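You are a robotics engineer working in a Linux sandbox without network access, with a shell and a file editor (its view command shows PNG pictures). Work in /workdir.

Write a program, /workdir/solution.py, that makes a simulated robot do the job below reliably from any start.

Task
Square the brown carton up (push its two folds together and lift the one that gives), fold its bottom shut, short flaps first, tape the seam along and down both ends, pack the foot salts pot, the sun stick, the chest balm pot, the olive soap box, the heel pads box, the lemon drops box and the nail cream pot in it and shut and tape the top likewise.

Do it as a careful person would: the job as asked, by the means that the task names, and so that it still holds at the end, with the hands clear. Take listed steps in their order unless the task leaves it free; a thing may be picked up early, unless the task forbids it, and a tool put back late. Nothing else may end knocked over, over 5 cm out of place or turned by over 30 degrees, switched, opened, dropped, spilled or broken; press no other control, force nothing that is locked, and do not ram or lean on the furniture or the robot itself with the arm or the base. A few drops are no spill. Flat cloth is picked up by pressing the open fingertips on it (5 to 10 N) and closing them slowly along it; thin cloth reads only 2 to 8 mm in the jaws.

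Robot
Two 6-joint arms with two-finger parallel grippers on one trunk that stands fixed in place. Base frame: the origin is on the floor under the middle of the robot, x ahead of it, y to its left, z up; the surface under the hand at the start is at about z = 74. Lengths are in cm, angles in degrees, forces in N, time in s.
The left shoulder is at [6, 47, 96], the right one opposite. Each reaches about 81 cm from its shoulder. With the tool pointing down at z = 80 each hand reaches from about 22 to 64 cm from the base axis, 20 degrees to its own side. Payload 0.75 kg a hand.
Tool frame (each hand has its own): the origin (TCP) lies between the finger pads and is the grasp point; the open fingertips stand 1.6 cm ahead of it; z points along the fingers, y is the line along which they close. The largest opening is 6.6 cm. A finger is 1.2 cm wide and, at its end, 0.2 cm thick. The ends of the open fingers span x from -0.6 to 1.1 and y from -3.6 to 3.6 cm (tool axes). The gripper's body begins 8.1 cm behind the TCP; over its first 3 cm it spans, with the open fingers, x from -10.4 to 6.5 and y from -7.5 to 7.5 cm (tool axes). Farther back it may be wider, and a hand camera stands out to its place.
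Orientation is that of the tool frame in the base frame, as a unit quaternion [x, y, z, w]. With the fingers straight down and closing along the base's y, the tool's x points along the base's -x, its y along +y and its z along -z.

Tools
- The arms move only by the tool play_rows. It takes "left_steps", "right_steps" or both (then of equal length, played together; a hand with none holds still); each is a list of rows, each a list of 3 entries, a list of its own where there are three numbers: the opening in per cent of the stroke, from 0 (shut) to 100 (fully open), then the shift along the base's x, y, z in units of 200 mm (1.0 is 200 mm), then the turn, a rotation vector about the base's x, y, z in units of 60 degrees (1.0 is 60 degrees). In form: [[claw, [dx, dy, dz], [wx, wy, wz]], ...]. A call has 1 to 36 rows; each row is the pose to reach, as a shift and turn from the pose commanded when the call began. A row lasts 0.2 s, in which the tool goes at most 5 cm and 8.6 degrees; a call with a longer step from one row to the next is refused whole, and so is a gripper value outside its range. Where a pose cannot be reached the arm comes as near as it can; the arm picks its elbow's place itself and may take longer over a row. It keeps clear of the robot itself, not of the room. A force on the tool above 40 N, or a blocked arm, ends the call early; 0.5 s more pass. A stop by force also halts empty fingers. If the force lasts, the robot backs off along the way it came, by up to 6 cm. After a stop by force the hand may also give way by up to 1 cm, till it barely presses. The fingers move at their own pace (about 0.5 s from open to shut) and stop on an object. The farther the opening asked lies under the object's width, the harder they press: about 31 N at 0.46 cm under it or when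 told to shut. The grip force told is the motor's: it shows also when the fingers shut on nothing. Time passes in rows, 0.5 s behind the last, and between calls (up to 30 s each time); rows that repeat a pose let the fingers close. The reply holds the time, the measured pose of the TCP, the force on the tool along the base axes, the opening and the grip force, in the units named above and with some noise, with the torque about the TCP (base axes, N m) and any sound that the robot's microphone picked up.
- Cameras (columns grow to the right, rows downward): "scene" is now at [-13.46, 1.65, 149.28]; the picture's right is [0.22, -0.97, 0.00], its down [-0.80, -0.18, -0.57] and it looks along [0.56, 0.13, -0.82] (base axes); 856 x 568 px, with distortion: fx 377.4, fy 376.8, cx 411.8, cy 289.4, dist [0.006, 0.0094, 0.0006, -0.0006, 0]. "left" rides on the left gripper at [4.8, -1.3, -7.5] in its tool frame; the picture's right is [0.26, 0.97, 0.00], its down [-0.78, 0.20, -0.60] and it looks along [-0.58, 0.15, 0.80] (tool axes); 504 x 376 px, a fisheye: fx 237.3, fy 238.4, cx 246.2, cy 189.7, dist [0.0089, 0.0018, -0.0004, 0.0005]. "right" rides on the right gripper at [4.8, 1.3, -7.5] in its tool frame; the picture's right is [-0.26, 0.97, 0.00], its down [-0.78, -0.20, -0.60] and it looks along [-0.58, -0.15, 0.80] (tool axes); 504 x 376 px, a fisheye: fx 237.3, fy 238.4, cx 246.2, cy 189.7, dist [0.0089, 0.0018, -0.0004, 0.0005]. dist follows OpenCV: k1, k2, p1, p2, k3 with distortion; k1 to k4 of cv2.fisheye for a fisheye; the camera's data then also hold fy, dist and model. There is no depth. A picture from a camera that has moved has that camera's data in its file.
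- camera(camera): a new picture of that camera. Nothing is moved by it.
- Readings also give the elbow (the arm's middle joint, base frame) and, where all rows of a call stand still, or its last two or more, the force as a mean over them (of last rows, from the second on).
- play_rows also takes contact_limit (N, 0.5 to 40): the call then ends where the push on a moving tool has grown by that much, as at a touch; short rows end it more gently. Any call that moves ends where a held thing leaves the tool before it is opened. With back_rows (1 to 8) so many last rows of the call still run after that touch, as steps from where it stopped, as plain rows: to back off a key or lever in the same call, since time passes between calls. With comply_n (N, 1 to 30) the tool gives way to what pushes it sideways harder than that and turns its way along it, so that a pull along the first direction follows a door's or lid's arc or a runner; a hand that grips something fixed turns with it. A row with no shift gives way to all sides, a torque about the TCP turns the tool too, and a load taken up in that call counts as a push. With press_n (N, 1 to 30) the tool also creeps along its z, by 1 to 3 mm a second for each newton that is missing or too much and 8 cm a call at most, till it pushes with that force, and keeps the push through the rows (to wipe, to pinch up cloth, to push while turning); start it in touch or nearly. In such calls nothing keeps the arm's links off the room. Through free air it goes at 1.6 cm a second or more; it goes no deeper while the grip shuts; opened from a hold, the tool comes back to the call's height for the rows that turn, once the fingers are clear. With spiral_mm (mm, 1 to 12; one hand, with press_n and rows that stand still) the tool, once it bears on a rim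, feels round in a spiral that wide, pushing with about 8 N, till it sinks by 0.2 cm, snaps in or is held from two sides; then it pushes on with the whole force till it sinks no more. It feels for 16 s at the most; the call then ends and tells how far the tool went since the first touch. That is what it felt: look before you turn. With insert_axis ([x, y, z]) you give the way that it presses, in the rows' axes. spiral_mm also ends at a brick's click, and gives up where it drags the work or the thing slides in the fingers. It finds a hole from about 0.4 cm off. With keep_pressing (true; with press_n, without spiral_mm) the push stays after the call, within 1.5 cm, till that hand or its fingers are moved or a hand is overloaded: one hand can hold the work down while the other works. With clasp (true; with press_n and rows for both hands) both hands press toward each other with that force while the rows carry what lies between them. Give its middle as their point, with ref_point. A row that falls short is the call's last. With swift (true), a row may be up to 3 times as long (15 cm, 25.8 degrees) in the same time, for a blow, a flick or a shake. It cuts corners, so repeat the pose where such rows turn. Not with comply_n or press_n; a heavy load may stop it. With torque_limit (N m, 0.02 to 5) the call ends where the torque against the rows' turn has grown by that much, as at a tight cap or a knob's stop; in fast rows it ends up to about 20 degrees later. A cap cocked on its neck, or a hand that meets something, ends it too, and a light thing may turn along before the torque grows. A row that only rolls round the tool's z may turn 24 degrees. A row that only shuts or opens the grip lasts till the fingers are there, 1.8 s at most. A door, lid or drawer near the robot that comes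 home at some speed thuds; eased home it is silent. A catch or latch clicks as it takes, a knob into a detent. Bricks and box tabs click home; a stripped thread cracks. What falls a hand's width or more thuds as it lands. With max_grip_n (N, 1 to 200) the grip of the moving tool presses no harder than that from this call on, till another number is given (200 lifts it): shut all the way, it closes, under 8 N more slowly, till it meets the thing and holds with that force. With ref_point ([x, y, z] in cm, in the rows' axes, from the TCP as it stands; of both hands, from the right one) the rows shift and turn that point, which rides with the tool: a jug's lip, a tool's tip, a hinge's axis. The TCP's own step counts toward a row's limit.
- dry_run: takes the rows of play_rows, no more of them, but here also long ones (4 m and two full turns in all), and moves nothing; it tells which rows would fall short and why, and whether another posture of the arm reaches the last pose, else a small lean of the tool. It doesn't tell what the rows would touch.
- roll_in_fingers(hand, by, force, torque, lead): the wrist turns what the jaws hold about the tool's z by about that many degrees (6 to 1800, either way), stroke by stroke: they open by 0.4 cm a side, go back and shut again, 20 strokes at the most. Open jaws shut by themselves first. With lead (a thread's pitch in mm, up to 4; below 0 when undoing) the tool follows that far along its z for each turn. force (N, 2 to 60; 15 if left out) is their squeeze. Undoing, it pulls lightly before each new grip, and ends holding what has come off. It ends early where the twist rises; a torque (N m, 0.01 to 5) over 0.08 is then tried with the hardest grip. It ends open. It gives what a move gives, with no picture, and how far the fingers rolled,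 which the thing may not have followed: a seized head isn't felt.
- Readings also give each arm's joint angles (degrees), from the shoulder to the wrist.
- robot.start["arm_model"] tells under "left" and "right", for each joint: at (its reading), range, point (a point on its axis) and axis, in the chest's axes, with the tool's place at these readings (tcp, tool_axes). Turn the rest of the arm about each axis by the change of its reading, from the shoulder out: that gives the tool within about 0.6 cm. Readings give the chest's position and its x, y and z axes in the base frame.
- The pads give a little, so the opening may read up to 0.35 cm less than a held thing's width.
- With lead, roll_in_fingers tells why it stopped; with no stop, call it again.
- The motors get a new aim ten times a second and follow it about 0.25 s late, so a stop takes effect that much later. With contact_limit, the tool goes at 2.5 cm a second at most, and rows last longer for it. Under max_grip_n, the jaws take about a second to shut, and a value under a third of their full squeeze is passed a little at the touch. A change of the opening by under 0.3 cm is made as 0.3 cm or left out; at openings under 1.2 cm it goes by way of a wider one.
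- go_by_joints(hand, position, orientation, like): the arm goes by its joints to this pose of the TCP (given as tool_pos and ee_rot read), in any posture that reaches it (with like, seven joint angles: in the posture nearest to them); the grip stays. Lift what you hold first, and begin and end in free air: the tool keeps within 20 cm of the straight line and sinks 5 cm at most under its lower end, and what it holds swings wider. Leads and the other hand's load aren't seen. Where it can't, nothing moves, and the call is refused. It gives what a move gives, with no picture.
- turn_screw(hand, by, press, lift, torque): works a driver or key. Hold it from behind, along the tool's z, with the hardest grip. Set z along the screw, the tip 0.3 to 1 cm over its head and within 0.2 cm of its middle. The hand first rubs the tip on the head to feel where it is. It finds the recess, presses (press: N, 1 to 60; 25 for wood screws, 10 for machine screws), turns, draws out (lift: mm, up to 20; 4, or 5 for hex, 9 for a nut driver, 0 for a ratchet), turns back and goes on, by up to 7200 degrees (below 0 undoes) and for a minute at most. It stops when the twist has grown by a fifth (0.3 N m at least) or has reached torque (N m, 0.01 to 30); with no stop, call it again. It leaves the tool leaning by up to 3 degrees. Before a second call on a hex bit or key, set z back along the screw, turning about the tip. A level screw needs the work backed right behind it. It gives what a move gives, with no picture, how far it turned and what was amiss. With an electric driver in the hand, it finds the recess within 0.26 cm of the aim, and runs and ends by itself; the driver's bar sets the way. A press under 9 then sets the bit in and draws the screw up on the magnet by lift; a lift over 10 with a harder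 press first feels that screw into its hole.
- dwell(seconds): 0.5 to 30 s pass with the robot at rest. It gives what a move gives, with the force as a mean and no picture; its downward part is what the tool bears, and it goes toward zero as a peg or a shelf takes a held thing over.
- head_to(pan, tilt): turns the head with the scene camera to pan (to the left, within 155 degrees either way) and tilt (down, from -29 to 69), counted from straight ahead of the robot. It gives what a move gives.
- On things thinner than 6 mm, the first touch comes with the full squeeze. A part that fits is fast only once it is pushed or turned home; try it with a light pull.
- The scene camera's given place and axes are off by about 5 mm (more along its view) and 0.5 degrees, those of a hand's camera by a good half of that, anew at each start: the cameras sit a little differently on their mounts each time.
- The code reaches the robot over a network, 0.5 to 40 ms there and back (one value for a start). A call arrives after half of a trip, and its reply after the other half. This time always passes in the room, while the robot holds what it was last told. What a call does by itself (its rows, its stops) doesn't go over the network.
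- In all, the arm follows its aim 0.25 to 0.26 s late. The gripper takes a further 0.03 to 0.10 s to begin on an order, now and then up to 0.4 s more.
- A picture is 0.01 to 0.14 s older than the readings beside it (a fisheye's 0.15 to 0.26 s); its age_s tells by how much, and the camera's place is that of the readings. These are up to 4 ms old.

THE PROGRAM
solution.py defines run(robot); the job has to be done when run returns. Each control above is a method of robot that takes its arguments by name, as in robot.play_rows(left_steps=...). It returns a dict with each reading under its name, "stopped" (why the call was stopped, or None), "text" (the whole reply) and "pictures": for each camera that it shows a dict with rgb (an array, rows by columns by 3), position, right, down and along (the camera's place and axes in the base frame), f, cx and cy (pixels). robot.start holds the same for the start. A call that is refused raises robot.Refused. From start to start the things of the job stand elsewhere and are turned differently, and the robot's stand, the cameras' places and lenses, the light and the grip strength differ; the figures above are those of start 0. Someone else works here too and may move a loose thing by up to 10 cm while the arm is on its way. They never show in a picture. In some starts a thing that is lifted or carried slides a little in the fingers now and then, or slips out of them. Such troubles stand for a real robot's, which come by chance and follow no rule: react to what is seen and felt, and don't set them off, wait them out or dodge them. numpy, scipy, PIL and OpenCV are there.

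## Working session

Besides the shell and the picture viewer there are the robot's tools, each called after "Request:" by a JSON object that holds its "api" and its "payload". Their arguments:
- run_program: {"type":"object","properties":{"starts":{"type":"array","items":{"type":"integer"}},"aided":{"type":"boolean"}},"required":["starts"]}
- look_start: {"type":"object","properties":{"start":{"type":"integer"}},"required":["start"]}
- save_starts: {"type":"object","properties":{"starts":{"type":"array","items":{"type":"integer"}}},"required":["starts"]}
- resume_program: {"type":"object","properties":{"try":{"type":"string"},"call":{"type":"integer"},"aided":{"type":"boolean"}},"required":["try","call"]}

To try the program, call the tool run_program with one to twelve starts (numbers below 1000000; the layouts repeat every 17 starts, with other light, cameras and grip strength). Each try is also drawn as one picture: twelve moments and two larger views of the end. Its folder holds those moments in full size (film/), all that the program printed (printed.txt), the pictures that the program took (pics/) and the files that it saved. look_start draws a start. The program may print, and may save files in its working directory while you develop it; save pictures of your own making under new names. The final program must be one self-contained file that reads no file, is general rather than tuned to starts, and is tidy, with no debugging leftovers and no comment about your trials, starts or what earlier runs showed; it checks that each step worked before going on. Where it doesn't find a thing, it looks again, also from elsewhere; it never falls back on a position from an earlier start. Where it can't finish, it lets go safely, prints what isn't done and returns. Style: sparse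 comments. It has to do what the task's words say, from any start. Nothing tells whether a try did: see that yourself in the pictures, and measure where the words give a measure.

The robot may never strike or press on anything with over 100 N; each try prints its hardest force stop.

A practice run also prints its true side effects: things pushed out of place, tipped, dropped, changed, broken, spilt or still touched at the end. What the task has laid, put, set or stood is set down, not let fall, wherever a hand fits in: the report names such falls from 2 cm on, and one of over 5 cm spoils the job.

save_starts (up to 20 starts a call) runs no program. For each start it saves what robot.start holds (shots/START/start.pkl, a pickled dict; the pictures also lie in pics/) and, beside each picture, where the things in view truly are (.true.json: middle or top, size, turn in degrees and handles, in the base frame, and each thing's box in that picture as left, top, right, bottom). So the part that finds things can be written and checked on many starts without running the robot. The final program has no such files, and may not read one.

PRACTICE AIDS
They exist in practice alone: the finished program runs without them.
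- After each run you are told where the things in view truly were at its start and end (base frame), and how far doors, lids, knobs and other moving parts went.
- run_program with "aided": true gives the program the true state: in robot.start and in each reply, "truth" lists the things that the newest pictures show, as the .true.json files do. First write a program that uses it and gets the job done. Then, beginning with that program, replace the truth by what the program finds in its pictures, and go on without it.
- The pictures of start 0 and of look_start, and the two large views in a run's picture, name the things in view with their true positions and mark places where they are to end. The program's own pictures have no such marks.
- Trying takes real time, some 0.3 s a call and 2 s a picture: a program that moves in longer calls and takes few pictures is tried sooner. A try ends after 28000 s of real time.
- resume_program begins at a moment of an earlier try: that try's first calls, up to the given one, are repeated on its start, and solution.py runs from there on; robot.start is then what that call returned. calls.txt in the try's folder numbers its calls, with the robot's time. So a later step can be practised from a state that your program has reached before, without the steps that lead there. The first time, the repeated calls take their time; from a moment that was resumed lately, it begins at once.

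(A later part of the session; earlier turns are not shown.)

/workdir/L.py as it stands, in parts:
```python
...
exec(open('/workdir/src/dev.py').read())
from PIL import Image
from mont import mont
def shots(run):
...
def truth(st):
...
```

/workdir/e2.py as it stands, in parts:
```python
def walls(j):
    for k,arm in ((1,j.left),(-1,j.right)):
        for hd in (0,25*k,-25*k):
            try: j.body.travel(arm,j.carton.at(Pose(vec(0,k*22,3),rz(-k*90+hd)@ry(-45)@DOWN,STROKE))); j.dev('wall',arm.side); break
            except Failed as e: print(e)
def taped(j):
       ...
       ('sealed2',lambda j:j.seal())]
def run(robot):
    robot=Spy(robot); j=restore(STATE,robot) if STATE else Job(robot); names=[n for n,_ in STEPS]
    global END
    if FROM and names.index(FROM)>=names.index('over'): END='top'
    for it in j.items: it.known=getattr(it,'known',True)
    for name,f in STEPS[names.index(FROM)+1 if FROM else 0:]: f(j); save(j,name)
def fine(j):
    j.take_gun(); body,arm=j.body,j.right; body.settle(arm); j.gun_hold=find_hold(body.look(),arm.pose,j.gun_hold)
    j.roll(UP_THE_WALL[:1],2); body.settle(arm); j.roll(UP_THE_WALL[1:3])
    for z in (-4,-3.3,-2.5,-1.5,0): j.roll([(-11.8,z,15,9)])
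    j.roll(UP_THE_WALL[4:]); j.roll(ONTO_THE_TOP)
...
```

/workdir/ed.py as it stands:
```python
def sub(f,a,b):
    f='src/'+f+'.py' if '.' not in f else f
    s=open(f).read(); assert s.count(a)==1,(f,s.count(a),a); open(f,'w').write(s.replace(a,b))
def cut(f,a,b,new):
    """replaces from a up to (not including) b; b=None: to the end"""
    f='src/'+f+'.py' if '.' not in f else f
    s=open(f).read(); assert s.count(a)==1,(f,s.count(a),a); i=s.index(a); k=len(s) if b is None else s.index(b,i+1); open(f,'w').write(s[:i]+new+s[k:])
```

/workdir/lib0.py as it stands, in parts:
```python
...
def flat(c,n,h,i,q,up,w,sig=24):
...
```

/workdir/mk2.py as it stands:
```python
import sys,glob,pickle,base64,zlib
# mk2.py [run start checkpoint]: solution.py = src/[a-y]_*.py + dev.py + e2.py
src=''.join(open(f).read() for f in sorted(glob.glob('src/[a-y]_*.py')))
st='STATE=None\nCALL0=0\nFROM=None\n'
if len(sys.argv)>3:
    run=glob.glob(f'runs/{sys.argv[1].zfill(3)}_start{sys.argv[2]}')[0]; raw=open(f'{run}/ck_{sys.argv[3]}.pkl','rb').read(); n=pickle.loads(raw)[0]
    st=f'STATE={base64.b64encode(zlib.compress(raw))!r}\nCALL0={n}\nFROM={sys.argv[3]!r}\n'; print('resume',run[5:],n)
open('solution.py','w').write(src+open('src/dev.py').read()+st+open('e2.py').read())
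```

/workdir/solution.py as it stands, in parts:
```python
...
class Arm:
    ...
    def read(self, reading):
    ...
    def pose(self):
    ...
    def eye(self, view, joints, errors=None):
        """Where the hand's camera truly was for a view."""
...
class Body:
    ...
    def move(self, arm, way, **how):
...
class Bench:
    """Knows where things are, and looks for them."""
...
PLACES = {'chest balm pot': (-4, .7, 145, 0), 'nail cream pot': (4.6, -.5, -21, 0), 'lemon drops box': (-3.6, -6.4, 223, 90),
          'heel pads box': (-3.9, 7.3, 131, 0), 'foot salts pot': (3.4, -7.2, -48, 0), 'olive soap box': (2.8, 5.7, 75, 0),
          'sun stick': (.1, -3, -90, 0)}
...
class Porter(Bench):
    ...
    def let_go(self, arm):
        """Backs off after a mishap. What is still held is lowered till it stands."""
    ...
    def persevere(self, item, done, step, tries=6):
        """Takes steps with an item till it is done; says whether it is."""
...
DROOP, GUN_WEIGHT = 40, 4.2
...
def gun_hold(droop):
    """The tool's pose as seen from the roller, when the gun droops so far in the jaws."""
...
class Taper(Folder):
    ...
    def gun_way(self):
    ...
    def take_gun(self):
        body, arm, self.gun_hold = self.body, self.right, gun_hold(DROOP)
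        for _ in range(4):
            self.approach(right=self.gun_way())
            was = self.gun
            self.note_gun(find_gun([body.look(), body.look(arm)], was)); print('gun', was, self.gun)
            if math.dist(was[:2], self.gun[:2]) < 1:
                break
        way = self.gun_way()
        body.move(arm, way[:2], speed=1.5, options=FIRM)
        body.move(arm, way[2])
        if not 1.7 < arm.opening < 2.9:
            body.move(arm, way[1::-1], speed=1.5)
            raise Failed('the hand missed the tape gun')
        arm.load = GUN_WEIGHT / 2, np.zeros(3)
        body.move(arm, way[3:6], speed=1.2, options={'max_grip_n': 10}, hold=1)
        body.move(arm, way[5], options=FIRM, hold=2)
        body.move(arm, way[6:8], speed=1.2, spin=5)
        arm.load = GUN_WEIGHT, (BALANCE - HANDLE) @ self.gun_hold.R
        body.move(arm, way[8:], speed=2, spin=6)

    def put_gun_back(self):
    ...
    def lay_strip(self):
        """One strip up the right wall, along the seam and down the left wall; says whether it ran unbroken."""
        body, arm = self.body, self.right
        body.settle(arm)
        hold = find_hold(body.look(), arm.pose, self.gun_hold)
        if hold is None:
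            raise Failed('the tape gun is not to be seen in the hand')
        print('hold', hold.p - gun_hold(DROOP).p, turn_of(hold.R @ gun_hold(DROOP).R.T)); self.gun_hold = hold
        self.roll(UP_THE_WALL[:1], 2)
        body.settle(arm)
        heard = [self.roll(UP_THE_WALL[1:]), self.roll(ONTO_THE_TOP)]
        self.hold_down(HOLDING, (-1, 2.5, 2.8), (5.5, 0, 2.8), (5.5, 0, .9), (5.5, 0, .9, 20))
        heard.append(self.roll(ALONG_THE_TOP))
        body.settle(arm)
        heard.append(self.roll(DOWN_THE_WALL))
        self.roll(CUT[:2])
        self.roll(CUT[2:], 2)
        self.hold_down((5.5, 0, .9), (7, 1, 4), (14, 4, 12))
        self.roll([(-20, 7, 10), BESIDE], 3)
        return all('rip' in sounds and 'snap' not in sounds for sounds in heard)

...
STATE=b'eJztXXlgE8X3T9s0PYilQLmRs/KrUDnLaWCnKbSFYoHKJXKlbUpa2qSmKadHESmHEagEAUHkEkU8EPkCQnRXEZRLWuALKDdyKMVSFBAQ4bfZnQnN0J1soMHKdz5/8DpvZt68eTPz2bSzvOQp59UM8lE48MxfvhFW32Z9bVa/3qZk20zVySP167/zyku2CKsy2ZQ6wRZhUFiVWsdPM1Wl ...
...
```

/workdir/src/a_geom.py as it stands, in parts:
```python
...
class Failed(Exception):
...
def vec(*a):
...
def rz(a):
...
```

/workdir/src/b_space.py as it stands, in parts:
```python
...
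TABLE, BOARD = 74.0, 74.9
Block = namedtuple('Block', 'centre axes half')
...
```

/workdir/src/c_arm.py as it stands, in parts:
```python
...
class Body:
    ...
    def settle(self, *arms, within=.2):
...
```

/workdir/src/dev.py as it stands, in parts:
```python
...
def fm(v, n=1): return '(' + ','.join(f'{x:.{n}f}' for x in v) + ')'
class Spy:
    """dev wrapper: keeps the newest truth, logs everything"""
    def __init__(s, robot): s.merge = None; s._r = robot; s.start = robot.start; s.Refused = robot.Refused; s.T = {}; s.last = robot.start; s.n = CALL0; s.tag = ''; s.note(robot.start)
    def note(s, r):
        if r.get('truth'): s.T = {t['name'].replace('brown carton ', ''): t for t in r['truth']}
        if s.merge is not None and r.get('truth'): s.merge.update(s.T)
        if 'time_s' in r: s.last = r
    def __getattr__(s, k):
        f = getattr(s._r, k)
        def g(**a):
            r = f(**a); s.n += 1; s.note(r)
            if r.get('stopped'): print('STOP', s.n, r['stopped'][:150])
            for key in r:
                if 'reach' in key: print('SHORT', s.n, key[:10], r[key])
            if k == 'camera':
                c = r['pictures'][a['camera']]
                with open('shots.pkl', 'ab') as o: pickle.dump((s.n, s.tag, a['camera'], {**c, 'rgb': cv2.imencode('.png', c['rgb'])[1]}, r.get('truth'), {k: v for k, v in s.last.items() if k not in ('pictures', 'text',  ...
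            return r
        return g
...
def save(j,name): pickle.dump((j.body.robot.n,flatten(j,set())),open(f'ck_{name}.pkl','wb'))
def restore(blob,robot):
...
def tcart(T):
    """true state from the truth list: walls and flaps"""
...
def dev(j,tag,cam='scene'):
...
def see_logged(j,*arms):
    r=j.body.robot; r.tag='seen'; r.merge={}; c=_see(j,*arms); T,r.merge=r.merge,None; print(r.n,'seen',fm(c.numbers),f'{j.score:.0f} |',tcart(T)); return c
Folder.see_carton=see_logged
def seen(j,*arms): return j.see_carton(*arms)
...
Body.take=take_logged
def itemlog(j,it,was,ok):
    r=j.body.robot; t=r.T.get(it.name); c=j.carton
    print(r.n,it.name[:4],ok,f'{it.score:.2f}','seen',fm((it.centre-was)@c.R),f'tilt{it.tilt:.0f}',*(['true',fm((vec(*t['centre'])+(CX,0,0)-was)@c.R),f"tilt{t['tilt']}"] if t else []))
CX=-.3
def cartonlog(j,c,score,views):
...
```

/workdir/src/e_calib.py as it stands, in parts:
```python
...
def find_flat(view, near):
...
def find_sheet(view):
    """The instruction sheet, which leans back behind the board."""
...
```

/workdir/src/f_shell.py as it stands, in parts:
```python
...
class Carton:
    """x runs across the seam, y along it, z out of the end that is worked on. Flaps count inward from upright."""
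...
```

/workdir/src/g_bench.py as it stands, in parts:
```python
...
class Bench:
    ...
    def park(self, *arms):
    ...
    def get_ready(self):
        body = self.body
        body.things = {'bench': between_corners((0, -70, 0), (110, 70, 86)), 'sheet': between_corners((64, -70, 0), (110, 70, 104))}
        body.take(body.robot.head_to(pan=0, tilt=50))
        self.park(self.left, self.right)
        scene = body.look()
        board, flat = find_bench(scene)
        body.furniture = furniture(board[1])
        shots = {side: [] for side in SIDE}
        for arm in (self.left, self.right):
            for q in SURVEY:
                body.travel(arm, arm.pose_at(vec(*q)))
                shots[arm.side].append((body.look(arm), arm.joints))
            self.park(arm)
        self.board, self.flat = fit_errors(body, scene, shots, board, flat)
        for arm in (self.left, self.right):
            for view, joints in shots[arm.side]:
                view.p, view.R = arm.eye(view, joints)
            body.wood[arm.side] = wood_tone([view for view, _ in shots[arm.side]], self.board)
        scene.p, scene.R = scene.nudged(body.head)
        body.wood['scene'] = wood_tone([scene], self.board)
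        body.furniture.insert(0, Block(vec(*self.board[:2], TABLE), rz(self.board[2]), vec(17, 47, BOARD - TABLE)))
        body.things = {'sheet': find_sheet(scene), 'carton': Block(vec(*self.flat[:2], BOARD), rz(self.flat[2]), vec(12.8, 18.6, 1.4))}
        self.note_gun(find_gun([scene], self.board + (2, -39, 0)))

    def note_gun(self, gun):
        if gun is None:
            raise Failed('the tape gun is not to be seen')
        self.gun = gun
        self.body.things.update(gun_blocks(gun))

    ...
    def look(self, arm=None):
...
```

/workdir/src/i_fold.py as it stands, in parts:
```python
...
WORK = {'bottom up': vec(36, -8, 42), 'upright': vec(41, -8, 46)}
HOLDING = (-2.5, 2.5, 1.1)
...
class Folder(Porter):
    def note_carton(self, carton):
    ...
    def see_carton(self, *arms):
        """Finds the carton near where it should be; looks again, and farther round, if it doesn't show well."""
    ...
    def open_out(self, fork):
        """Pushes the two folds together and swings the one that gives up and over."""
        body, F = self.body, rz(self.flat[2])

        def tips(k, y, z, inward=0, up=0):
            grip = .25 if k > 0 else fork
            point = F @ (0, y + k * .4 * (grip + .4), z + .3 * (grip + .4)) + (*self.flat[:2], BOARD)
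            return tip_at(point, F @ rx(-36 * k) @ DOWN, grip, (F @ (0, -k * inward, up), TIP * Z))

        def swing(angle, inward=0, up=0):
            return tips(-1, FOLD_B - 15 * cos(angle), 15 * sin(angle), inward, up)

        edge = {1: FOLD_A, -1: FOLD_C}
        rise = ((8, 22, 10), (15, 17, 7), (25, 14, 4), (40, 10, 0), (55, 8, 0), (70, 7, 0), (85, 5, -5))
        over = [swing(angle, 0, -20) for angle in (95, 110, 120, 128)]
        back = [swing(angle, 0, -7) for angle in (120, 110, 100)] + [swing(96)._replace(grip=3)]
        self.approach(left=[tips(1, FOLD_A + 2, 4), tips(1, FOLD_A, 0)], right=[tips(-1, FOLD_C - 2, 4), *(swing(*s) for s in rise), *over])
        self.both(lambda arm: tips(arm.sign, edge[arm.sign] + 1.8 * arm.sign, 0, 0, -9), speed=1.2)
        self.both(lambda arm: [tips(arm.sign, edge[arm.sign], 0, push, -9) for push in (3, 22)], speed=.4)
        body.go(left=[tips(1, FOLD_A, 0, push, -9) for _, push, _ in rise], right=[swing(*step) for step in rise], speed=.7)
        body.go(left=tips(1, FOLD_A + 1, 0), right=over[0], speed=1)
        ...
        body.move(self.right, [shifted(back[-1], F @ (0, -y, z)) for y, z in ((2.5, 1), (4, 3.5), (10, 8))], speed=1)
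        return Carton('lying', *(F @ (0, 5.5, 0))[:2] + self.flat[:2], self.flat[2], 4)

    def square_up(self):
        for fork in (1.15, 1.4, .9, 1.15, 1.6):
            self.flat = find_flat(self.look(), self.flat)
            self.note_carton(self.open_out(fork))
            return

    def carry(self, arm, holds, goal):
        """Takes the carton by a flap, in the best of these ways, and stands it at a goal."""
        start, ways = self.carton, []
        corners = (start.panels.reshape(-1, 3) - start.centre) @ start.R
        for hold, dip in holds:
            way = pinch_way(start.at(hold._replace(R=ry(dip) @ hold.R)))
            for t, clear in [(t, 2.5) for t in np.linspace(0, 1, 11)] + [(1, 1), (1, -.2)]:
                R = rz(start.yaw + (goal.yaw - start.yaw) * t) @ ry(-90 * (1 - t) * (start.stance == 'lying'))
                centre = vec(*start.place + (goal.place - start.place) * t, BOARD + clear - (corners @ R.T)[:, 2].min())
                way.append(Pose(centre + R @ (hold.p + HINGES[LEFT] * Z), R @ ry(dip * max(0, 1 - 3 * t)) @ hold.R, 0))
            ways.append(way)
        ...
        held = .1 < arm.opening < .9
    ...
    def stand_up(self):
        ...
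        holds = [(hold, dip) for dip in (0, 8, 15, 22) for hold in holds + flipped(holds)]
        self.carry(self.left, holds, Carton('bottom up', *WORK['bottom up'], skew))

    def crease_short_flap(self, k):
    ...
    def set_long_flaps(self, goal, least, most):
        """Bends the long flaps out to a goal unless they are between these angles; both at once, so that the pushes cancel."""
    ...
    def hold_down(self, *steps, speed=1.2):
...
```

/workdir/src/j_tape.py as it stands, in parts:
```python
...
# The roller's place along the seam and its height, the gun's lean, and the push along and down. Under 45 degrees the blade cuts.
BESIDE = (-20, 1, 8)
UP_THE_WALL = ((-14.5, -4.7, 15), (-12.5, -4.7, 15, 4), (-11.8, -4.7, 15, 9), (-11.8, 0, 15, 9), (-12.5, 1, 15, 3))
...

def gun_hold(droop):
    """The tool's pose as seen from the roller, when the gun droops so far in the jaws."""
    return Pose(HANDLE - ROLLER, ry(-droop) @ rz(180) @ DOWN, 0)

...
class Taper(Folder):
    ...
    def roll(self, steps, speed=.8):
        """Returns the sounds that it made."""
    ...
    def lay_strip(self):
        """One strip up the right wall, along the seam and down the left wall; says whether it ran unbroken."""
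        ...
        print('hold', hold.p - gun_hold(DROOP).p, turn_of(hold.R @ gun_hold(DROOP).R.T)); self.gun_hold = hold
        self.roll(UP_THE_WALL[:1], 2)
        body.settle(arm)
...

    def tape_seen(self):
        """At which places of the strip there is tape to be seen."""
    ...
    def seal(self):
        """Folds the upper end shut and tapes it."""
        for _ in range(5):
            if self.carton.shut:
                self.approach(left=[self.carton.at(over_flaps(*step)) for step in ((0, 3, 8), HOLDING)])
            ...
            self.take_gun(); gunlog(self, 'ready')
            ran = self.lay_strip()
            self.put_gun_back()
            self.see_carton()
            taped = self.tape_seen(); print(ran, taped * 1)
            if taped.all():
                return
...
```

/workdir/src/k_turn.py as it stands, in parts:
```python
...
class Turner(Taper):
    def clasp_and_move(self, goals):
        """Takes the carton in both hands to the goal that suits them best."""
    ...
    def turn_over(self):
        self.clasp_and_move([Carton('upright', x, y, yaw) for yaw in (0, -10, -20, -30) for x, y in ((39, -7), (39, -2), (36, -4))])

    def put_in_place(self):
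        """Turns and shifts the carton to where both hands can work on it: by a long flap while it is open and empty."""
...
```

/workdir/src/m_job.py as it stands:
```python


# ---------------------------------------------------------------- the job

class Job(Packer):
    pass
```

```bash
cd /workdir && python - <<'E'
from ed import *
cut('j_tape','BESIDE = ','\n\ndef gun_hold','''BESIDE = (-18, 1, 8)
TO_THE_WALL = ((-14.5, -4.2, 15), (-12.5, -4.2, 15, 4), (-11.8, -4.2, 15, 9), (-11.8, -3, 15, 9))
UP_THE_WALL = ((-11.8, 0, 15, 9), (-12.5, 1, 15, 3))
ONTO_THE_TOP = ((-12.3, 3, 15), (-9.5, 3.2, 25), (-9.5, 1.8, 30, 0, 8), (-8.5, 1.8, 30, 3, 8), (-3, 1.8, 30, 3, 8))
ALONG_THE_TOP = ((10.6, 1.8, 38, 3, 8), (10.8, 3, 42), (13.5, 3.5, 60), (14.3, 1.5, 68), (13.8, 0, 68))
DOWN_THE_WALL = ((12.2, 0, 68, -9), (12.2, -1, 68, -9, 3), (12.2, -2, 68, -9, 3))
CUT = ((12.2, -3.2, 68, -9, 3), (12.2, -3.2, 38, -8), (14, -3.2, 38))
AWAY = ((19, -2, 35), (19, 7, 25))
''')
cut('j_tape','        self.roll(UP_THE_WALL[:1], 2)','    def tape_seen','''        self.roll(TO_THE_WALL[:1], 2)
        body.settle(arm)
        self.roll(TO_THE_WALL[1:])
        heard = [self.roll(UP_THE_WALL), self.roll(ONTO_THE_TOP)]
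        self.hold_down(HOLDING, (-1, 2.5, 2.8), (5.5, 0, 2.8), (5.5, 0, .9), (5.5, 0, .9, 20))
        heard.append(self.roll(ALONG_THE_TOP))
        body.settle(arm)
        heard.append(self.roll(DOWN_THE_WALL))
        self.roll(CUT)
        self.roll(AWAY, 2)
        self.hold_down((5.5, 0, .9), (7, 1, 4), (14, 4, 12))
        self.roll([(-18, 7, 10), BESIDE], 3)
        return all('rip' in sounds and 'snap' not in sounds for sounds in heard)

''')
sub('j_tape',"        for _ in range(5):\n            if self.carton.shut:","        strips = 0\n        for _ in range(5):\n            if self.carton.shut:")
sub('j_tape',"            ran = self.lay_strip()\n","            unbroken, strips = self.lay_strip(), strips + 1\n")
sub('j_tape',"print(ran, taped * 1)\n            if taped.all():","print(unbroken, taped * 1)\n            if taped.all() and (unbroken or strips > 1):")
cut('i_fold','    def square_up(self):','    def carry(','''    def square_up(self):
        for fork in (1.15, 1.4, .9, 1.15, 1.6):
            if self.carton:
                break
            self.park(self.left, self.right)
            self.note_flat(find_flat(self.look(), self.flat))
            self.open_out(fork)
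            self.note_carton(Carton('lying', *(rz(self.flat[2]) @ (0, 5.5, 0))[:2] + self.flat[:2], self.flat[2], 4))
            try:
                self.see_carton()
            except Failed:
                self.carton = None
        if self.carton is None or abs(self.carton.skew) > 20:
            raise Failed('the carton does not open out')

''')
sub('i_fold',"        return Carton('lying', *(F @ (0, 5.5, 0))[:2] + self.flat[:2], self.flat[2], 4)\n","")
sub('i_fold',"        self.carry(self.left, holds, Carton('bottom up', *WORK['bottom up'], skew))\n","""        held = self.carton.stance != 'lying' or self.carry(self.left, holds, Carton('bottom up', *WORK['bottom up'], skew))
        self.see_carton()
        if not held:
            raise Failed('the hand missed the flap')
""")
sub('g_bench',"""        body.things = {'sheet': find_sheet(scene), 'carton': Block(vec(*self.flat[:2], BOARD), rz(self.flat[2]), vec(12.8, 18.6, 1.4))}
""","""        body.things = {'sheet': find_sheet(scene)}
        self.note_flat(self.flat)
""")
sub('g_bench',"    def note_gun(","""    def note_flat(self, flat):
        self.flat = flat
        self.body.things['carton'] = Block(vec(*flat[:2], BOARD), rz(flat[2]), vec(12.8, 18.6, 1.4))

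    def note_gun(""")
sub('k_turn',"""        self.clasp_and_move([Carton('upright', x, y, yaw) for yaw in (0, -10, -20, -30) for x, y in ((39, -7), (39, -2), (36, -4))])
""","""        if self.carton.stance == 'bottom up':
            self.clasp_and_move([Carton('upright', x, y, yaw) for yaw in (0, -10, -20, -30) for x, y in ((39, -7), (39, -2), (36, -4))])
        self.see_carton()
""")
open('src/l_pack.py','a').write('''
    def pack_all(self):
        self.put_in_place()
        self.set_long_flaps(46, 35, 70)
        for item in sorted(self.items, key=lambda item: list(PLACES).index(item.name)):
            if not self.persevere(item, self.is_packed, self.pack):
                raise Failed(f'the {item.name} could not be packed')
''')
open('src/m_job.py','w').write('''

# ---------------------------------------------------------------- the job

class Job(Packer):
    def stages(self):
        return [('finding the bench', self.get_ready), ('clearing the goods out of the way', self.clear_bench),
                ('squaring the carton up', self.square_up), ('standing it up', self.stand_up),
                ('folding and taping its bottom', self.seal), ('turning it over', self.turn_over),
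                ('packing the goods', self.pack_all), ('folding and taping its top', self.seal),
                ('drawing the hands back', lambda: self.park(self.left, self.right))]
''')
open('e2.py','w').write('''def run(robot):
    global END
    robot=Spy(robot); j=restore(STATE,robot) if STATE else Job(robot); S=j.stages(); j.stage=getattr(j,'stage',0)
    try:
        while j.stage<min(len(S),UNTIL):
            END='top' if j.stage>4 else 'bottom'; print('==',S[j.stage][0]); S[j.stage][1](); j.stage+=1; save(j,f's{j.stage}')
    except Exception as e:
        import traceback; print(traceback.format_exc()); say('FAILED',j.stage,repr(e),[f.name for f in traceback.extract_tb(e.__traceback__)][1:])
    say('stage',j.stage,'call',robot.n,f'cpu {time.process_time():.0f}')
''')
sub('dev',"class Spy:","""say=print
def print(*a,**k):
    with open('log.txt','a') as o: say(*a,file=o,**k)
    if a and isinstance(a[0],str) and a[0][:4] in ('STOP','SHOR','Once'): say(*[str(x)[:90] for x in a])
class Spy:""")
sub('dev',"tcart(T)); return c\nFolder","tcart(T)); arms or save(j,f'c{r.n}'); return c\nFolder")
sub('dev',"def walls(j):","""_pers=Porter.persevere
def pers(j,*a):
    ok=_pers(j,*a); save(j,f'c{j.body.robot.n}'); return ok
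Porter.persevere=pers
def walls(j):""")
cut('dev','def walls(j):',None,'')
sub('mk2.py',"st='STATE=None","import os\nst='STATE=None")
sub('mk2.py',"+st+open","+st+f\"UNTIL={os.environ.get('UNTIL',99)}\\n\"+open")
sub('L.py',"from PIL import Image\nfrom mont","print=say\nfrom PIL import Image\nfrom mont")
E
cat > c35.py <<'E'
from c27 import *
# clearance of the gun to the sheet and reach of the taping way, for all layouts
for st in range(17):
    T=truth(st); t=T['carton leaflet']; B=T['packing board']; print(st,'sheet',t['centre'],t['yaw'],'board',B['centre'],B['yaw'])
E
python c35.py; python mk2.py
```

```text
Traceback (most recent call last):
  File "<stdin>", line 101, in <module>
  File "/workdir/ed.py", line 3, in sub
    s=open(f).read(); assert s.count(a)==1,(f,s.count(a),a); open(f,'w').write(s.replace(a,b))
                             ^^^^^^^^^^^^^
AssertionError: ('src/dev.py', 0, 'def walls(j):')
Traceback (most recent call last):
  File "/workdir/c35.py", line 4, in <module>
    T=truth(st); t=T['carton leaflet']; B=T['packing board']; print(st,'sheet',t['centre'],t['yaw'],'board',B['centre'],B['yaw'])
                   ~^^^^^^^^^^^^^^^^^^
KeyError: 'carton leaflet'
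```

Request:
{"api": "run_program", "payload": {"starts": [0,1,3,4,5,6], "aided": true}}

```text
start 0: the program ran to its end; ended at 100 s after 69 calls; force stops 0; side effects: none; picture: runs/096_start0/film.png
truly, at the start (base frame, cm): brown carton middle [42.1, 3.8, 75.1], turned -90.0 degrees; foot salts pot middle [58.0, 31.0, 78.6], turned 7.0 degrees; brown carton inside top [37.6, 3.8, 82.7], turned -90.0 degrees; sun stick middle [66.0, -32.1, 75.7], turned -95.0 degrees; chest balm pot middle [47.1, 28.7, 77.0], turned 162.0 degrees; olive soap box middle [39.6, 19.2, 78.6], turned -70.0 degrees; heel pads box middle [57.5, -9.6, 78.4], turned -106.0 degrees; lemon drops box middle [42.0, -31.5, 77.9], turned 17.0 degrees; nail cream pot middle [34.1, 29.8, 77.4], turned 127.0 degrees; brown carton back bottom flap middle [33.2, -11.2, 76.0], turned to 0.0 degrees (shut 90.0, open 0.0); brown carton back wall middle [42.1, -11.2, 76.0], turned to 178.0 degrees (shut 90.0, open 0.0); packing board middle [42.1, -3.7, 74.4], turned -90.0 degrees; brown carton front bottom flap middle [33.2, 3.8, 75.1], turned to 0.0 degrees (shut 90.0, open 0.0); brown carton left bottom flap middle [33.6, 7.3, 75.7], turned to 0.0 degrees (shut 90.0, open 0.0); brown carton back top flap middle [50.9, -11.2, 76.0], turned to 0.0 degrees (shut 90.0, open 0.0); brown carton left wall middle [42.1, 7.3, 75.7], turned to 2.0 degrees (shut 90.0, open 0.0)
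truly, at the end (base frame, cm): brown carton middle [42.1, 3.8, 75.1], turned -90.0 degrees; foot salts pot middle [58.0, 31.0, 78.6], turned 7.0 degrees; brown carton inside top [37.6, 3.8, 82.7], turned -90.0 degrees; sun stick middle [66.0, -32.1, 75.7], turned -95.0 degrees; chest balm pot middle [47.1, 28.7, 77.0], turned 162.0 degrees; olive soap box middle [39.6, 19.2, 78.6], turned -70.0 degrees; heel pads box middle [57.5, -9.6, 78.4], turned -106.0 degrees; lemon drops box middle [42.0, -31.5, 77.9], turned 17.0 degrees; nail cream pot middle [34.1, 29.8, 77.4], turned 127.0 degrees; red tape gun middle [43.4, -42.7, 77.8], turned 0.0 degrees; brown carton back top flap middle [50.9, -11.2, 76.0], turned to 0.0 degrees (shut 90.0, open 0.0); brown carton back wall middle [42.1, -11.2, 76.0], turned to 178.0 degrees (shut 90.0, open 0.0); brown carton back bottom flap middle [33.2, -11.2, 76.0], turned to 0.0 degrees (shut 90.0, open 0.0); packing board middle [42.1, -3.7, 74.4], turned -90.0 degrees; carton leaflet middle [76.1, 0.9, 87.3], turned -89.0 degrees; brown carton front top flap middle [51.0, 3.7, 75.1], turned to 0.0 degrees (shut 90.0, open 0.0)
truly, parts that move: brown carton back bottom flap turns from 90 (shut) to 0 (open) degrees: 0 at the start, 0 to 0 on the way, 0 at the end; brown carton back wall turns from 90 (shut) to 0 (open) degrees: 178 at the start, 178 to 178 on the way, 178 at the end; brown carton front bottom flap turns from 90 (shut) to 0 (open) degrees: 0 at the start, 0 to 0 on the way, 0 at the end; brown carton left bottom flap turns from 90 (shut) to 0 (open) degrees: 0 at the start, 0 to 0 on the way, 0 at the end; brown carton back top flap turns from 90 (shut) to 0 (open) degrees: 0 at the start, 0 to 0 on the way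, 0 at the end; brown carton left wall turns from 90 (shut) to 0 (open) degrees: 2 at the start, 2 to 2 on the way, 2 at the end; brown carton left top flap turns from 90 (shut) to 0 (open) degrees: 0 at the start, 0 to 0 on the way, 0 at the end; brown carton front top flap turns from 90 (shut) to 0 (open) degrees: 0 at the start, 0 to 0 on the way, 0 at the end
FAILED 1 AttributeError("'NoneType' object has no attribute 'R'") ['clear_bench', 'pers', 'persevere', 'store', 'shift', '__enter__', 'holding', 'take', 'itemlog']
stage 1 call 69 cpu 6

start 1: the program ran to its end; ended at 95 s after 65 calls; force stops 0; side effects: none; picture: runs/096_start1/film.png
truly, at the start (base frame, cm): foot salts pot middle [54.0, 7.9, 78.6], turned 25.0 degrees; brown carton inside top [33.0, 6.0, 82.7], turned -90.0 degrees; sun stick middle [52.0, -22.6, 78.8], turned -163.0 degrees; chest balm pot middle [62.3, 28.5, 76.1], turned -100.0 degrees; olive soap box middle [37.2, 33.1, 78.6], turned 13.0 degrees; heel pads box middle [65.8, -28.4, 77.5], turned 111.0 degrees; lemon drops box middle [29.6, -23.6, 77.9], turned 28.0 degrees; nail cream pot middle [40.5, 25.3, 77.4], turned 8.0 degrees; brown carton back bottom flap middle [28.6, -9.0, 76.0], turned to 0.0 degrees (shut 90.0, open 0.0); brown carton back wall middle [37.5, -9.0, 76.0], turned to 178.0 degrees (shut 90.0, open 0.0); brown carton left bottom flap middle [29.0, 9.5, 75.7], turned to 0.0 degrees (shut 90.0, open 0.0); brown carton left wall middle [37.5, 9.5, 75.7], turned to 2.0 degrees (shut 90.0, open 0.0); brown carton front bottom flap middle [28.6, 6.0, 75.1], turned to 0.0 degrees (shut 90.0, open 0.0); packing board middle [37.5, -1.5, 74.4], turned -90.0 degrees; brown carton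 back top flap middle [46.4, -9.0, 76.0], turned to 0.0 degrees (shut 90.0, open 0.0); brown carton left top flap middle [46.0, 9.5, 75.7], turned to 0.0 degrees (shut 90.0, open 0.0)
truly, at the end (base frame, cm): brown carton middle [37.5, 6.0, 75.1], turned -90.0 degrees; foot salts pot middle [54.0, 7.9, 78.6], turned 25.0 degrees; brown carton inside top [33.0, 6.0, 82.7], turned -90.0 degrees; sun stick middle [52.0, -22.6, 78.8], turned -163.0 degrees; chest balm pot middle [62.3, 28.5, 76.1], turned -100.0 degrees; olive soap box middle [37.2, 33.1, 78.6], turned 13.0 degrees; heel pads box middle [65.8, -28.4, 77.5], turned 111.0 degrees; lemon drops box middle [29.6, -23.6, 77.9], turned 28.0 degrees; nail cream pot middle [40.5, 25.3, 77.4], turned 8.0 degrees; red tape gun middle [38.9, -40.5, 77.8], turned 0.0 degrees; brown carton back top flap middle [46.4, -9.0, 76.0], turned to 0.0 degrees (shut 90.0, open 0.0); carton leaflet middle [73.3, -2.0, 87.3], turned -92.0 degrees; brown carton back wall middle [37.5, -9.0, 76.0], turned to 178.0 degrees (shut 90.0, open 0.0); packing board middle [37.5, -1.5, 74.4], turned -90.0 degrees; brown carton back bottom flap middle [28.6, -9.0, 76.0], turned to 0.0 degrees (shut 90.0, open 0.0); brown carton front top flap middle [46.4, 6.0, 75.1], turned to 0.0 degrees (shut 90.0, open 0.0)
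truly, parts that move: brown carton back bottom flap turns from 90 (shut) to 0 (open) degrees: 0 at the start, 0 to 0 on the way, 0 at the end; brown carton back wall turns from 90 (shut) to 0 (open) degrees: 178 at the start, 178 to 178 on the way, 178 at the end; brown carton left bottom flap turns from 90 (shut) to 0 (open) degrees: 0 at the start, 0 to 0 on the way, 0 at the end; brown carton left wall turns from 90 (shut) to 0 (open) degrees: 2 at the start, 2 to 2 on the way, 2 at the end; brown carton front bottom flap turns from 90 (shut) to 0 (open) degrees: 0 at the start, 0 to 0 on the way, 0 at the end; brown carton back top flap turns from 90 (shut) to 0 (open) degrees: 0 at the start, 0 to 0 on the way, 0 at the end; brown carton left top flap turns from 90 (shut) to 0 (open) degrees: 0 at the start, 0 to 0 on the way, 0 at the end; brown carton front top flap turns from 90 (shut) to 0 (open) degrees: 0 at the start, 0 to 0 on the way, 0 at the end
FAILED 1 AttributeError("'NoneType' object has no attribute 'R'") ['clear_bench', 'pers', 'persevere', 'store', 'shift', '__enter__', 'holding', 'take', 'itemlog']
stage 1 call 65 cpu 6

start 3: the program ran to its end; ended at 94 s after 64 calls; force stops 0; side effects: none; picture: runs/096_start3/film.png
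truly, at the start (base frame, cm): foot salts pot middle [63.8, 16.5, 77.7], turned -75.0 degrees; brown carton inside top [36.1, 1.3, 82.7], turned -88.0 degrees; sun stick middle [45.9, -31.3, 78.8], turned -70.0 degrees; chest balm pot middle [45.6, 22.1, 77.0], turned -33.0 degrees; olive soap box middle [37.2, 29.0, 78.6], turned -160.0 degrees; heel pads box middle [58.2, -21.8, 78.4], turned 118.0 degrees; lemon drops box middle [31.8, -27.7, 77.9], turned 34.0 degrees; nail cream pot middle [31.4, 22.3, 77.4], turned 12.0 degrees; brown carton back bottom flap middle [32.2, -13.8, 76.0], turned to 0.0 degrees (shut 90.0, open 0.0); brown carton back wall middle [41.1, -13.5, 76.0], turned to 178.0 degrees (shut 90.0, open 0.0); packing board middle [40.8, -6.1, 74.4], turned -88.0 degrees; brown carton front bottom flap middle [31.7, 1.2, 75.1], turned to 0.0 degrees (shut 90.0, open 0.0); brown carton back top flap middle [50.0, -13.3, 76.0], turned to 0.0 degrees (shut 90.0, open 0.0); brown carton left bottom flap middle [32.0, 4.7, 75.7], turned to 0.0 degrees (shut 90.0, open 0.0); brown carton left wall middle [40.5, 4.9, 75.7], turned to 2.0 degrees (shut 90.0, open 0.0); brown carton front top flap middle [49.5, 1.7, 75.1], turned to 0.0 degrees (shut 90.0, open 0.0)
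truly, at the end (base frame, cm): brown carton middle [40.6, 1.4, 75.1], turned -88.0 degrees; foot salts pot middle [63.8, 16.5, 77.7], turned -75.0 degrees; brown carton inside top [36.1, 1.3, 82.7], turned -88.0 degrees; sun stick middle [45.9, -31.3, 78.8], turned -70.0 degrees; chest balm pot middle [45.6, 22.1, 77.0], turned -33.0 degrees; olive soap box middle [37.2, 29.0, 78.6], turned -160.0 degrees; heel pads box middle [58.2, -21.8, 78.4], turned 118.0 degrees; lemon drops box middle [31.8, -27.7, 77.9], turned 34.0 degrees; nail cream pot middle [31.4, 22.3, 77.4], turned 12.0 degrees; brown carton left top flap middle [49.0, 5.2, 75.7], turned to 0.0 degrees (shut 90.0, open 0.0); brown carton front top flap middle [49.5, 1.7, 75.1], turned to 0.0 degrees (shut 90.0, open 0.0); brown carton left wall middle [40.5, 4.9, 75.7], turned to 2.0 degrees (shut 90.0, open 0.0); red tape gun middle [43.4, -45.0, 77.8], turned 2.0 degrees; brown carton left bottom flap middle [32.0, 4.7, 75.7], turned to 0.0 degrees (shut 90.0, open 0.0); packing board middle [40.8, -6.1, 74.4], turned -88.0 degrees; brown carton back top flap middle [50.0, -13.3, 76.0], turned to 0.0 degrees (shut 90.0, open 0.0)
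truly, parts that move: brown carton back bottom flap turns from 90 (shut) to 0 (open) degrees: 0 at the start, 0 to 0 on the way, 0 at the end; brown carton back wall turns from 90 (shut) to 0 (open) degrees: 178 at the start, 178 to 178 on the way, 178 at the end; brown carton front bottom flap turns from 90 (shut) to 0 (open) degrees: 0 at the start, 0 to 0 on the way, 0 at the end; brown carton back top flap turns from 90 (shut) to 0 (open) degrees: 0 at the start, 0 to 0 on the way, 0 at the end; brown carton left bottom flap turns from 90 (shut) to 0 (open) degrees: 0 at the start, 0 to 0 on the way, 0 at the end; brown carton left wall turns from 90 (shut) to 0 (open) degrees: 2 at the start, 2 to 2 on the way, 2 at the end; brown carton front top flap turns from 90 (shut) to 0 (open) degrees: 0 at the start, 0 to 0 on the way, 0 at the end; brown carton left top flap turns from 90 (shut) to 0 (open) degrees: 0 at the start, 0 to 0 on the way, 0 at the end
FAILED 1 AttributeError("'NoneType' object has no attribute 'R'") ['clear_bench', 'pers', 'persevere', 'store', 'shift', '__enter__', 'holding', 'take', 'itemlog']
stage 1 call 64 cpu 6

start 4: the program ran to its end; ended at 94 s after 65 calls; force stops 0; side effects: none; picture: runs/096_start4/film.png
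truly, at the start (base frame, cm): foot salts pot middle [58.7, -1.2, 78.6], turned -24.0 degrees; brown carton inside top [38.0, 6.0, 82.7], turned -90.0 degrees; sun stick middle [62.8, -23.2, 77.9], turned 92.0 degrees; chest balm pot middle [60.6, 33.2, 76.8], turned -178.0 degrees; olive soap box middle [33.7, 31.1, 78.6], turned 66.0 degrees; heel pads box middle [56.9, -26.5, 78.4], turned 78.0 degrees; lemon drops box middle [42.3, -29.1, 77.9], turned 69.0 degrees; nail cream pot middle [37.9, 22.3, 77.4], turned -175.0 degrees; brown carton back bottom flap middle [33.6, -9.0, 76.0], turned to 0.0 degrees (shut 90.0, open 0.0); brown carton back wall middle [42.5, -9.0, 76.0], turned to 178.0 degrees (shut 90.0, open 0.0); packing board middle [42.5, -1.5, 74.4], turned -90.0 degrees; brown carton back top flap middle [51.4, -9.0, 76.0], turned to 0.0 degrees (shut 90.0, open 0.0); brown carton front bottom flap middle [33.6, 6.0, 75.1], turned to 0.0 degrees (shut 90.0, open 0.0); brown carton left bottom flap middle [34.0, 9.5, 75.7], turned to 0.0 degrees (shut 90.0, open 0.0); brown carton left wall middle [42.5, 9.5, 75.7], turned to 2.0 degrees (shut 90.0, open 0.0); brown carton front top flap middle [51.4, 6.0, 75.1], turned to 0.0 degrees (shut 90.0, open 0.0)
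truly, at the end (base frame, cm): brown carton middle [42.5, 6.0, 75.1], turned -90.0 degrees; foot salts pot middle [58.7, -1.2, 78.6], turned -24.0 degrees; brown carton inside top [38.0, 6.0, 82.7], turned -90.0 degrees; sun stick middle [62.8, -23.2, 77.9], turned 92.0 degrees; chest balm pot middle [60.6, 33.2, 76.8], turned -178.0 degrees; olive soap box middle [33.7, 31.1, 78.6], turned 66.0 degrees; heel pads box middle [56.9, -26.5, 78.4], turned 78.0 degrees; lemon drops box middle [42.3, -29.1, 77.9], turned 69.0 degrees; nail cream pot middle [37.9, 22.3, 77.4], turned -175.0 degrees; brown carton right top flap middle [51.0, -12.5, 75.3], turned to -0.0 degrees (shut 90.0, open 0.0); brown carton back top flap middle [51.4, -9.0, 76.0], turned to 0.0 degrees (shut 90.0, open 0.0); red tape gun middle [43.9, -40.5, 77.8], turned 0.0 degrees; brown carton right wall middle [42.5, -12.5, 75.3], turned to 2.0 degrees (shut 90.0, open 0.0); brown carton back wall middle [42.5, -9.0, 76.0], turned to 178.0 degrees (shut 90.0, open 0.0); packing board middle [42.5, -1.5, 74.4], turned -90.0 degrees; carton leaflet middle [77.4, 4.3, 87.3], turned -80.0 degrees
truly, parts that move: brown carton back bottom flap turns from 90 (shut) to 0 (open) degrees: 0 at the start, 0 to 0 on the way, 0 at the end; brown carton back wall turns from 90 (shut) to 0 (open) degrees: 178 at the start, 178 to 178 on the way, 178 at the end; brown carton back top flap turns from 90 (shut) to 0 (open) degrees: 0 at the start, 0 to 0 on the way, 0 at the end; brown carton front bottom flap turns from 90 (shut) to 0 (open) degrees: 0 at the start, 0 to 0 on the way, 0 at the end; brown carton left bottom flap turns from 90 (shut) to 0 (open) degrees: 0 at the start, 0 to 0 on the way,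 0 at the end; brown carton left wall turns from 90 (shut) to 0 (open) degrees: 2 at the start, 2 to 2 on the way, 2 at the end; brown carton front top flap turns from 90 (shut) to 0 (open) degrees: 0 at the start, 0 to 0 on the way, 0 at the end; brown carton left top flap turns from 90 (shut) to 0 (open) degrees: 0 at the start, 0 to 0 on the way, 0 at the end
FAILED 1 AttributeError("'NoneType' object has no attribute 'R'") ['clear_bench', 'pers', 'persevere', 'store', 'shift', '__enter__', 'holding', 'take', 'itemlog']
stage 1 call 65 cpu 6

start 5: the program ran to its end; ended at 95 s after 63 calls; force stops 0; side effects: none; picture: runs/096_start5/film.png
truly, at the start (base frame, cm): brown carton middle [41.3, 10.5, 75.1], turned -89.0 degrees; foot salts pot middle [55.7, 35.1, 78.6], turned -176.0 degrees; brown carton inside top [36.8, 10.4, 82.7], turned -89.0 degrees; sun stick middle [57.9, -1.1, 78.8], turned 156.0 degrees; chest balm pot middle [57.7, 21.5, 77.0], turned 74.0 degrees; olive soap box middle [32.0, 35.4, 78.6], turned -146.0 degrees; heel pads box middle [51.1, -19.1, 78.4], turned -47.0 degrees; lemon drops box middle [41.5, -21.5, 77.9], turned 69.0 degrees; nail cream pot middle [43.6, 31.5, 77.4], turned 128.0 degrees; brown carton back bottom flap middle [32.7, -4.6, 76.0], turned to 0.0 degrees (shut 90.0, open 0.0); brown carton back wall middle [41.6, -4.5, 76.0], turned to 178.0 degrees (shut 90.0, open 0.0); packing board middle [41.5, 3.0, 74.4], turned -89.0 degrees; brown carton back top flap middle [50.5, -4.3, 76.0], turned to 0.0 degrees (shut 90.0, open 0.0); brown carton front bottom flap middle [32.4, 10.3, 75.1], turned to 0.0 degrees (shut 90.0, open 0.0); brown carton left bottom flap middle [32.7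, 13.9, 75.7], turned to 0.0 degrees (shut 90.0, open 0.0); brown carton left wall middle [41.2, 14.0, 75.7], turned to 2.0 degrees (shut 90.0, open 0.0)
truly, at the end (base frame, cm): foot salts pot middle [55.7, 35.1, 78.6], turned -176.0 degrees; brown carton inside top [36.8, 10.4, 82.7], turned -89.0 degrees; sun stick middle [57.9, -1.1, 78.8], turned 156.0 degrees; chest balm pot middle [57.7, 21.5, 77.0], turned 74.0 degrees; olive soap box middle [32.0, 35.4, 78.6], turned -146.0 degrees; heel pads box middle [51.1, -19.1, 78.4], turned -47.0 degrees; lemon drops box middle [41.5, -21.5, 77.9], turned 69.0 degrees; nail cream pot middle [43.6, 31.5, 77.4], turned 128.0 degrees; brown carton left top flap middle [49.7, 14.2, 75.7], turned to 0.0 degrees (shut 90.0, open 0.0); brown carton front top flap middle [50.2, 10.7, 75.1], turned to 0.0 degrees (shut 90.0, open 0.0); brown carton left wall middle [41.2, 14.0, 75.7], turned to 2.0 degrees (shut 90.0, open 0.0); packing board middle [41.5, 3.0, 74.4], turned -89.0 degrees; brown carton left bottom flap middle [32.7, 13.9, 75.7], turned to 0.0 degrees (shut 90.0, open 0.0); brown carton back top flap middle [50.5, -4.3, 76.0], turned to 0.0 degrees (shut 90.0, open 0.0); carton leaflet middle [77.9, 0.5, 87.3], turned -75.0 degrees; brown carton front bottom flap middle [32.4, 10.3, 75.1], turned to 0.0 degrees (shut 90.0, open 0.0)
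truly, parts that move: brown carton back bottom flap turns from 90 (shut) to 0 (open) degrees: 0 at the start, 0 to 0 on the way, 0 at the end; brown carton back wall turns from 90 (shut) to 0 (open) degrees: 178 at the start, 178 to 178 on the way, 178 at the end; brown carton back top flap turns from 90 (shut) to 0 (open) degrees: 0 at the start, 0 to 0 on the way, 0 at the end; brown carton front bottom flap turns from 90 (shut) to 0 (open) degrees: 0 at the start, 0 to 0 on the way, 0 at the end; brown carton left bottom flap turns from 90 (shut) to 0 (open) degrees: 0 at the start, 0 to 0 on the way, 0 at the end; brown carton left wall turns from 90 (shut) to 0 (open) degrees: 2 at the start, 2 to 2 on the way, 2 at the end; brown carton left top flap turns from 90 (shut) to 0 (open) degrees: 0 at the start, 0 to 0 on the way, 0 at the end; brown carton front top flap turns from 90 (shut) to 0 (open) degrees: 0 at the start, 0 to 0 on the way, 0 at the end
FAILED 1 AttributeError("'NoneType' object has no attribute 'R'") ['clear_bench', 'pers', 'persevere', 'store', 'shift', '__enter__', 'holding', 'take', 'itemlog']
stage 1 call 63 cpu 6

start 6: the program ran to its end; ended at 98 s after 65 calls; force stops 0; side effects: none; picture: runs/096_start6/film.png
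truly, at the start (base frame, cm): brown carton middle [41.5, 7.2, 75.1], turned -89.0 degrees; foot salts pot middle [55.7, 22.8, 78.6], turned -135.0 degrees; brown carton inside top [37.0, 7.1, 82.7], turned -89.0 degrees; sun stick middle [65.7, -12.4, 75.7], turned 92.0 degrees; chest balm pot middle [57.7, 14.1, 77.0], turned -12.0 degrees; olive soap box middle [43.5, 30.0, 78.6], turned 65.0 degrees; heel pads box middle [46.1, -26.4, 78.4], turned -89.0 degrees; lemon drops box middle [39.4, -24.2, 77.9], turned 48.0 degrees; nail cream pot middle [30.6, 22.7, 77.4], turned -53.0 degrees; brown carton back bottom flap middle [32.9, -8.0, 76.0], turned to 0.0 degrees (shut 90.0, open 0.0); brown carton back wall middle [41.8, -7.8, 76.0], turned to 178.0 degrees (shut 90.0, open 0.0); brown carton front bottom flap middle [32.6, 7.0, 75.1], turned to 0.0 degrees (shut 90.0, open 0.0); packing board middle [41.6, -0.3, 74.4], turned -89.0 degrees; brown carton left bottom flap middle [32.9, 10.6, 75.7], turned to 0.0 degrees (shut 90.0, open 0.0); brown carton left wall middle [41.4, 10.7, 75.7], turned to 2.0 degrees (shut 90.0, open 0.0); brown carton left top flap middle [49.9, 10.9, 75.7], turned to 0.0 degrees (shut 90.0, open 0.0)
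truly, at the end (base frame, cm): brown carton middle [41.5, 7.2, 75.1], turned -89.0 degrees; foot salts pot middle [55.7, 22.8, 78.6], turned -135.0 degrees; brown carton inside top [37.0, 7.1, 82.7], turned -89.0 degrees; sun stick middle [65.7, -12.4, 75.7], turned 92.0 degrees; chest balm pot middle [57.7, 14.1, 77.0], turned -12.0 degrees; olive soap box middle [43.5, 30.0, 78.6], turned 65.0 degrees; heel pads box middle [46.1, -26.4, 78.4], turned -89.0 degrees; lemon drops box middle [39.4, -24.2, 77.9], turned 48.0 degrees; nail cream pot middle [30.6, 22.7, 77.4], turned -53.0 degrees; brown carton back top flap middle [50.7, -7.6, 76.0], turned to 0.0 degrees (shut 90.0, open 0.0); brown carton back wall middle [41.8, -7.8, 76.0], turned to 178.0 degrees (shut 90.0, open 0.0); carton leaflet middle [78.6, -1.7, 87.3], turned -78.0 degrees; packing board middle [41.6, -0.3, 74.4], turned -89.0 degrees; brown carton front top flap middle [50.4, 7.4, 75.1], turned to 0.0 degrees (shut 90.0, open 0.0); brown carton left top flap middle [49.9, 10.9, 75.7], turned to 0.0 degrees (shut 90.0, open 0.0); brown carton back bottom flap middle [32.9, -8.0, 76.0], turned to 0.0 degrees (shut 90.0, open 0.0)
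truly, parts that move: brown carton back bottom flap turns from 90 (shut) to 0 (open) degrees: 0 at the start, 0 to 0 on the way, 0 at the end; brown carton back wall turns from 90 (shut) to 0 (open) degrees: 178 at the start, 178 to 178 on the way, 178 at the end; brown carton front bottom flap turns from 90 (shut) to 0 (open) degrees: 0 at the start, 0 to 0 on the way, 0 at the end; brown carton left bottom flap turns from 90 (shut) to 0 (open) degrees: 0 at the start, 0 to 0 on the way, 0 at the end; brown carton left wall turns from 90 (shut) to 0 (open) degrees: 2 at the start, 2 to 2 on the way, 2 at the end; brown carton left top flap turns from 90 (shut) to 0 (open) degrees: 0 at the start, 0 to 0 on the way, 0 at the end; brown carton back top flap turns from 90 (shut) to 0 (open) degrees: 0 at the start, 0 to 0 on the way, 0 at the end; brown carton front top flap turns from 90 (shut) to 0 (open) degrees: 0 at the start, 0 to 0 on the way, 0 at the end
FAILED 1 AttributeError("'NoneType' object has no attribute 'R'") ['clear_bench', 'pers', 'persevere', 'store', 'shift', '__enter__', 'holding', 'take', 'itemlog']
stage 1 call 65 cpu 6
```

```bash
cd /workdir && python - <<'E'
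from ed import *
cut('dev','def itemlog','CX=',"""def itemlog(j,it,was,ok):
    r=j.body.robot; t=r.T.get(it.name); R=j.carton.R if j.carton else np.eye(3)
    print(r.n,it.name[:4],ok,f'{it.score:.2f}',fm(it.centre),'seen',fm((it.centre-was)@R),f'tilt{it.tilt:.0f}',*(['true',fm((vec(*t['centre'])+(CX,0,0)-was)@R),f"tilt{t['tilt']}"] if t else []))
""")
open('src/dev.py','a').write("""def safe(f):
    def g(*a):
        try: return f(*a)
        except Exception as e: print('logger',f.__name__,repr(e))
    return g
itemlog,holdlog,cartonlog,gunlog,tcart=map(safe,(itemlog,holdlog,cartonlog,gunlog,tcart)); Job.dev=safe(dev)
_inspect=Bench.inspect
def inspect_logged(j,it,view):
    r=j.body.robot; r.tag='inspect'; ok=_inspect(j,it,view); t=r.T.get(it.name); print(r.n,'inspect',it.name[:4],ok,fm(it.centre),f'tilt{it.tilt:.0f}',*([t['centre'],t['tilt']] if t else [])); return ok
Bench.inspect=inspect_logged
""")
open('src/m_job.py','a').write('''
    def recover(self):
        """After a mishap the hands let go and draw back."""
        if self.right.load:
            self.put_gun_back()
        for arm in (self.left, self.right):
            self.let_go(arm)
        self.park(self.left, self.right)
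        if self.carton:
            self.see_carton()

    def do(self, stage):
        for tries_left in (2, 1, 0):
            try:
                return stage()
            except Failed as trouble:
                if not tries_left:
                    raise
                print(f'Once more: {trouble}.')
                self.recover()
''')
sub('e2.py',"S[j.stage][1]()","j.do(S[j.stage][1])")
sub('j_tape',"""        way = self.gun_way()
        body.move(arm, way[:7:-1]""","""        way = self.gun_way()
        roller = (arm.pose.p - arm.pose.R @ self.gun_hold.R.T @ self.gun_hold.p - self.carton.top) @ self.carton.R
        if abs(roller[0]) < 6 and roller[1] > -17:
            side = np.sign(roller[1]) * 2.5 * (roller[2] < 1)
            self.roll([(roller[1] + side, roller[2] + 1, 30), (roller[1] + side, 7, 25), (-18, 7, 10), BESIDE], 2)
        body.move(arm, way[:7:-1]""")
sub('j_tape',"""        self.roll([(-18, 7, 10), BESIDE], 3)
""","")
sub('j_tape',"""        body, arm, self.gun_hold = self.body, self.right, gun_hold(DROOP)
        way = self.gun_way()
        roller""","""        body, arm = self.body, self.right
        roller""")
sub('j_tape',"""BESIDE], 2)
        body.move(arm, way[:7:-1]""","""BESIDE], 2.5)
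        self.gun_hold = gun_hold(DROOP)
        way = self.gun_way()
        body.move(arm, way[:7:-1]""")
sub('j_tape',"(roller[1] + side, roller[2] + 1, 30)","(roller[1] + side, roller[2] + .5, 25)")
E
python mk2.py; python - <<'E'
import ast,builtins,sys
src=open('/workdir/solution.py').read(); t=ast.parse(src)
names={n.id for n in ast.walk(t) if isinstance(n,ast.Name) and isinstance(n.ctx,ast.Store)}|{n.name for n in ast.walk(t) if isinstance(n,(ast.FunctionDef,ast.ClassDef,ast.ExceptHandler))}|{a.arg for n in ast.walk(t) if isinstance(n,ast.arguments) for a in n.args+n.kwonlyargs+[x for x in (n.vararg,n.kwarg) if x]}|{(a.asname or a.name) for n in ast.walk(t) if isinstance(n,(ast.Import,ast.ImportFrom)) for a in n.names}
print('undefined',{n.id for n in ast.walk(t) if isinstance(n,ast.Name) and n.id not in names and not hasattr(builtins,n.id)})
E
```

```text
undefined set()
```

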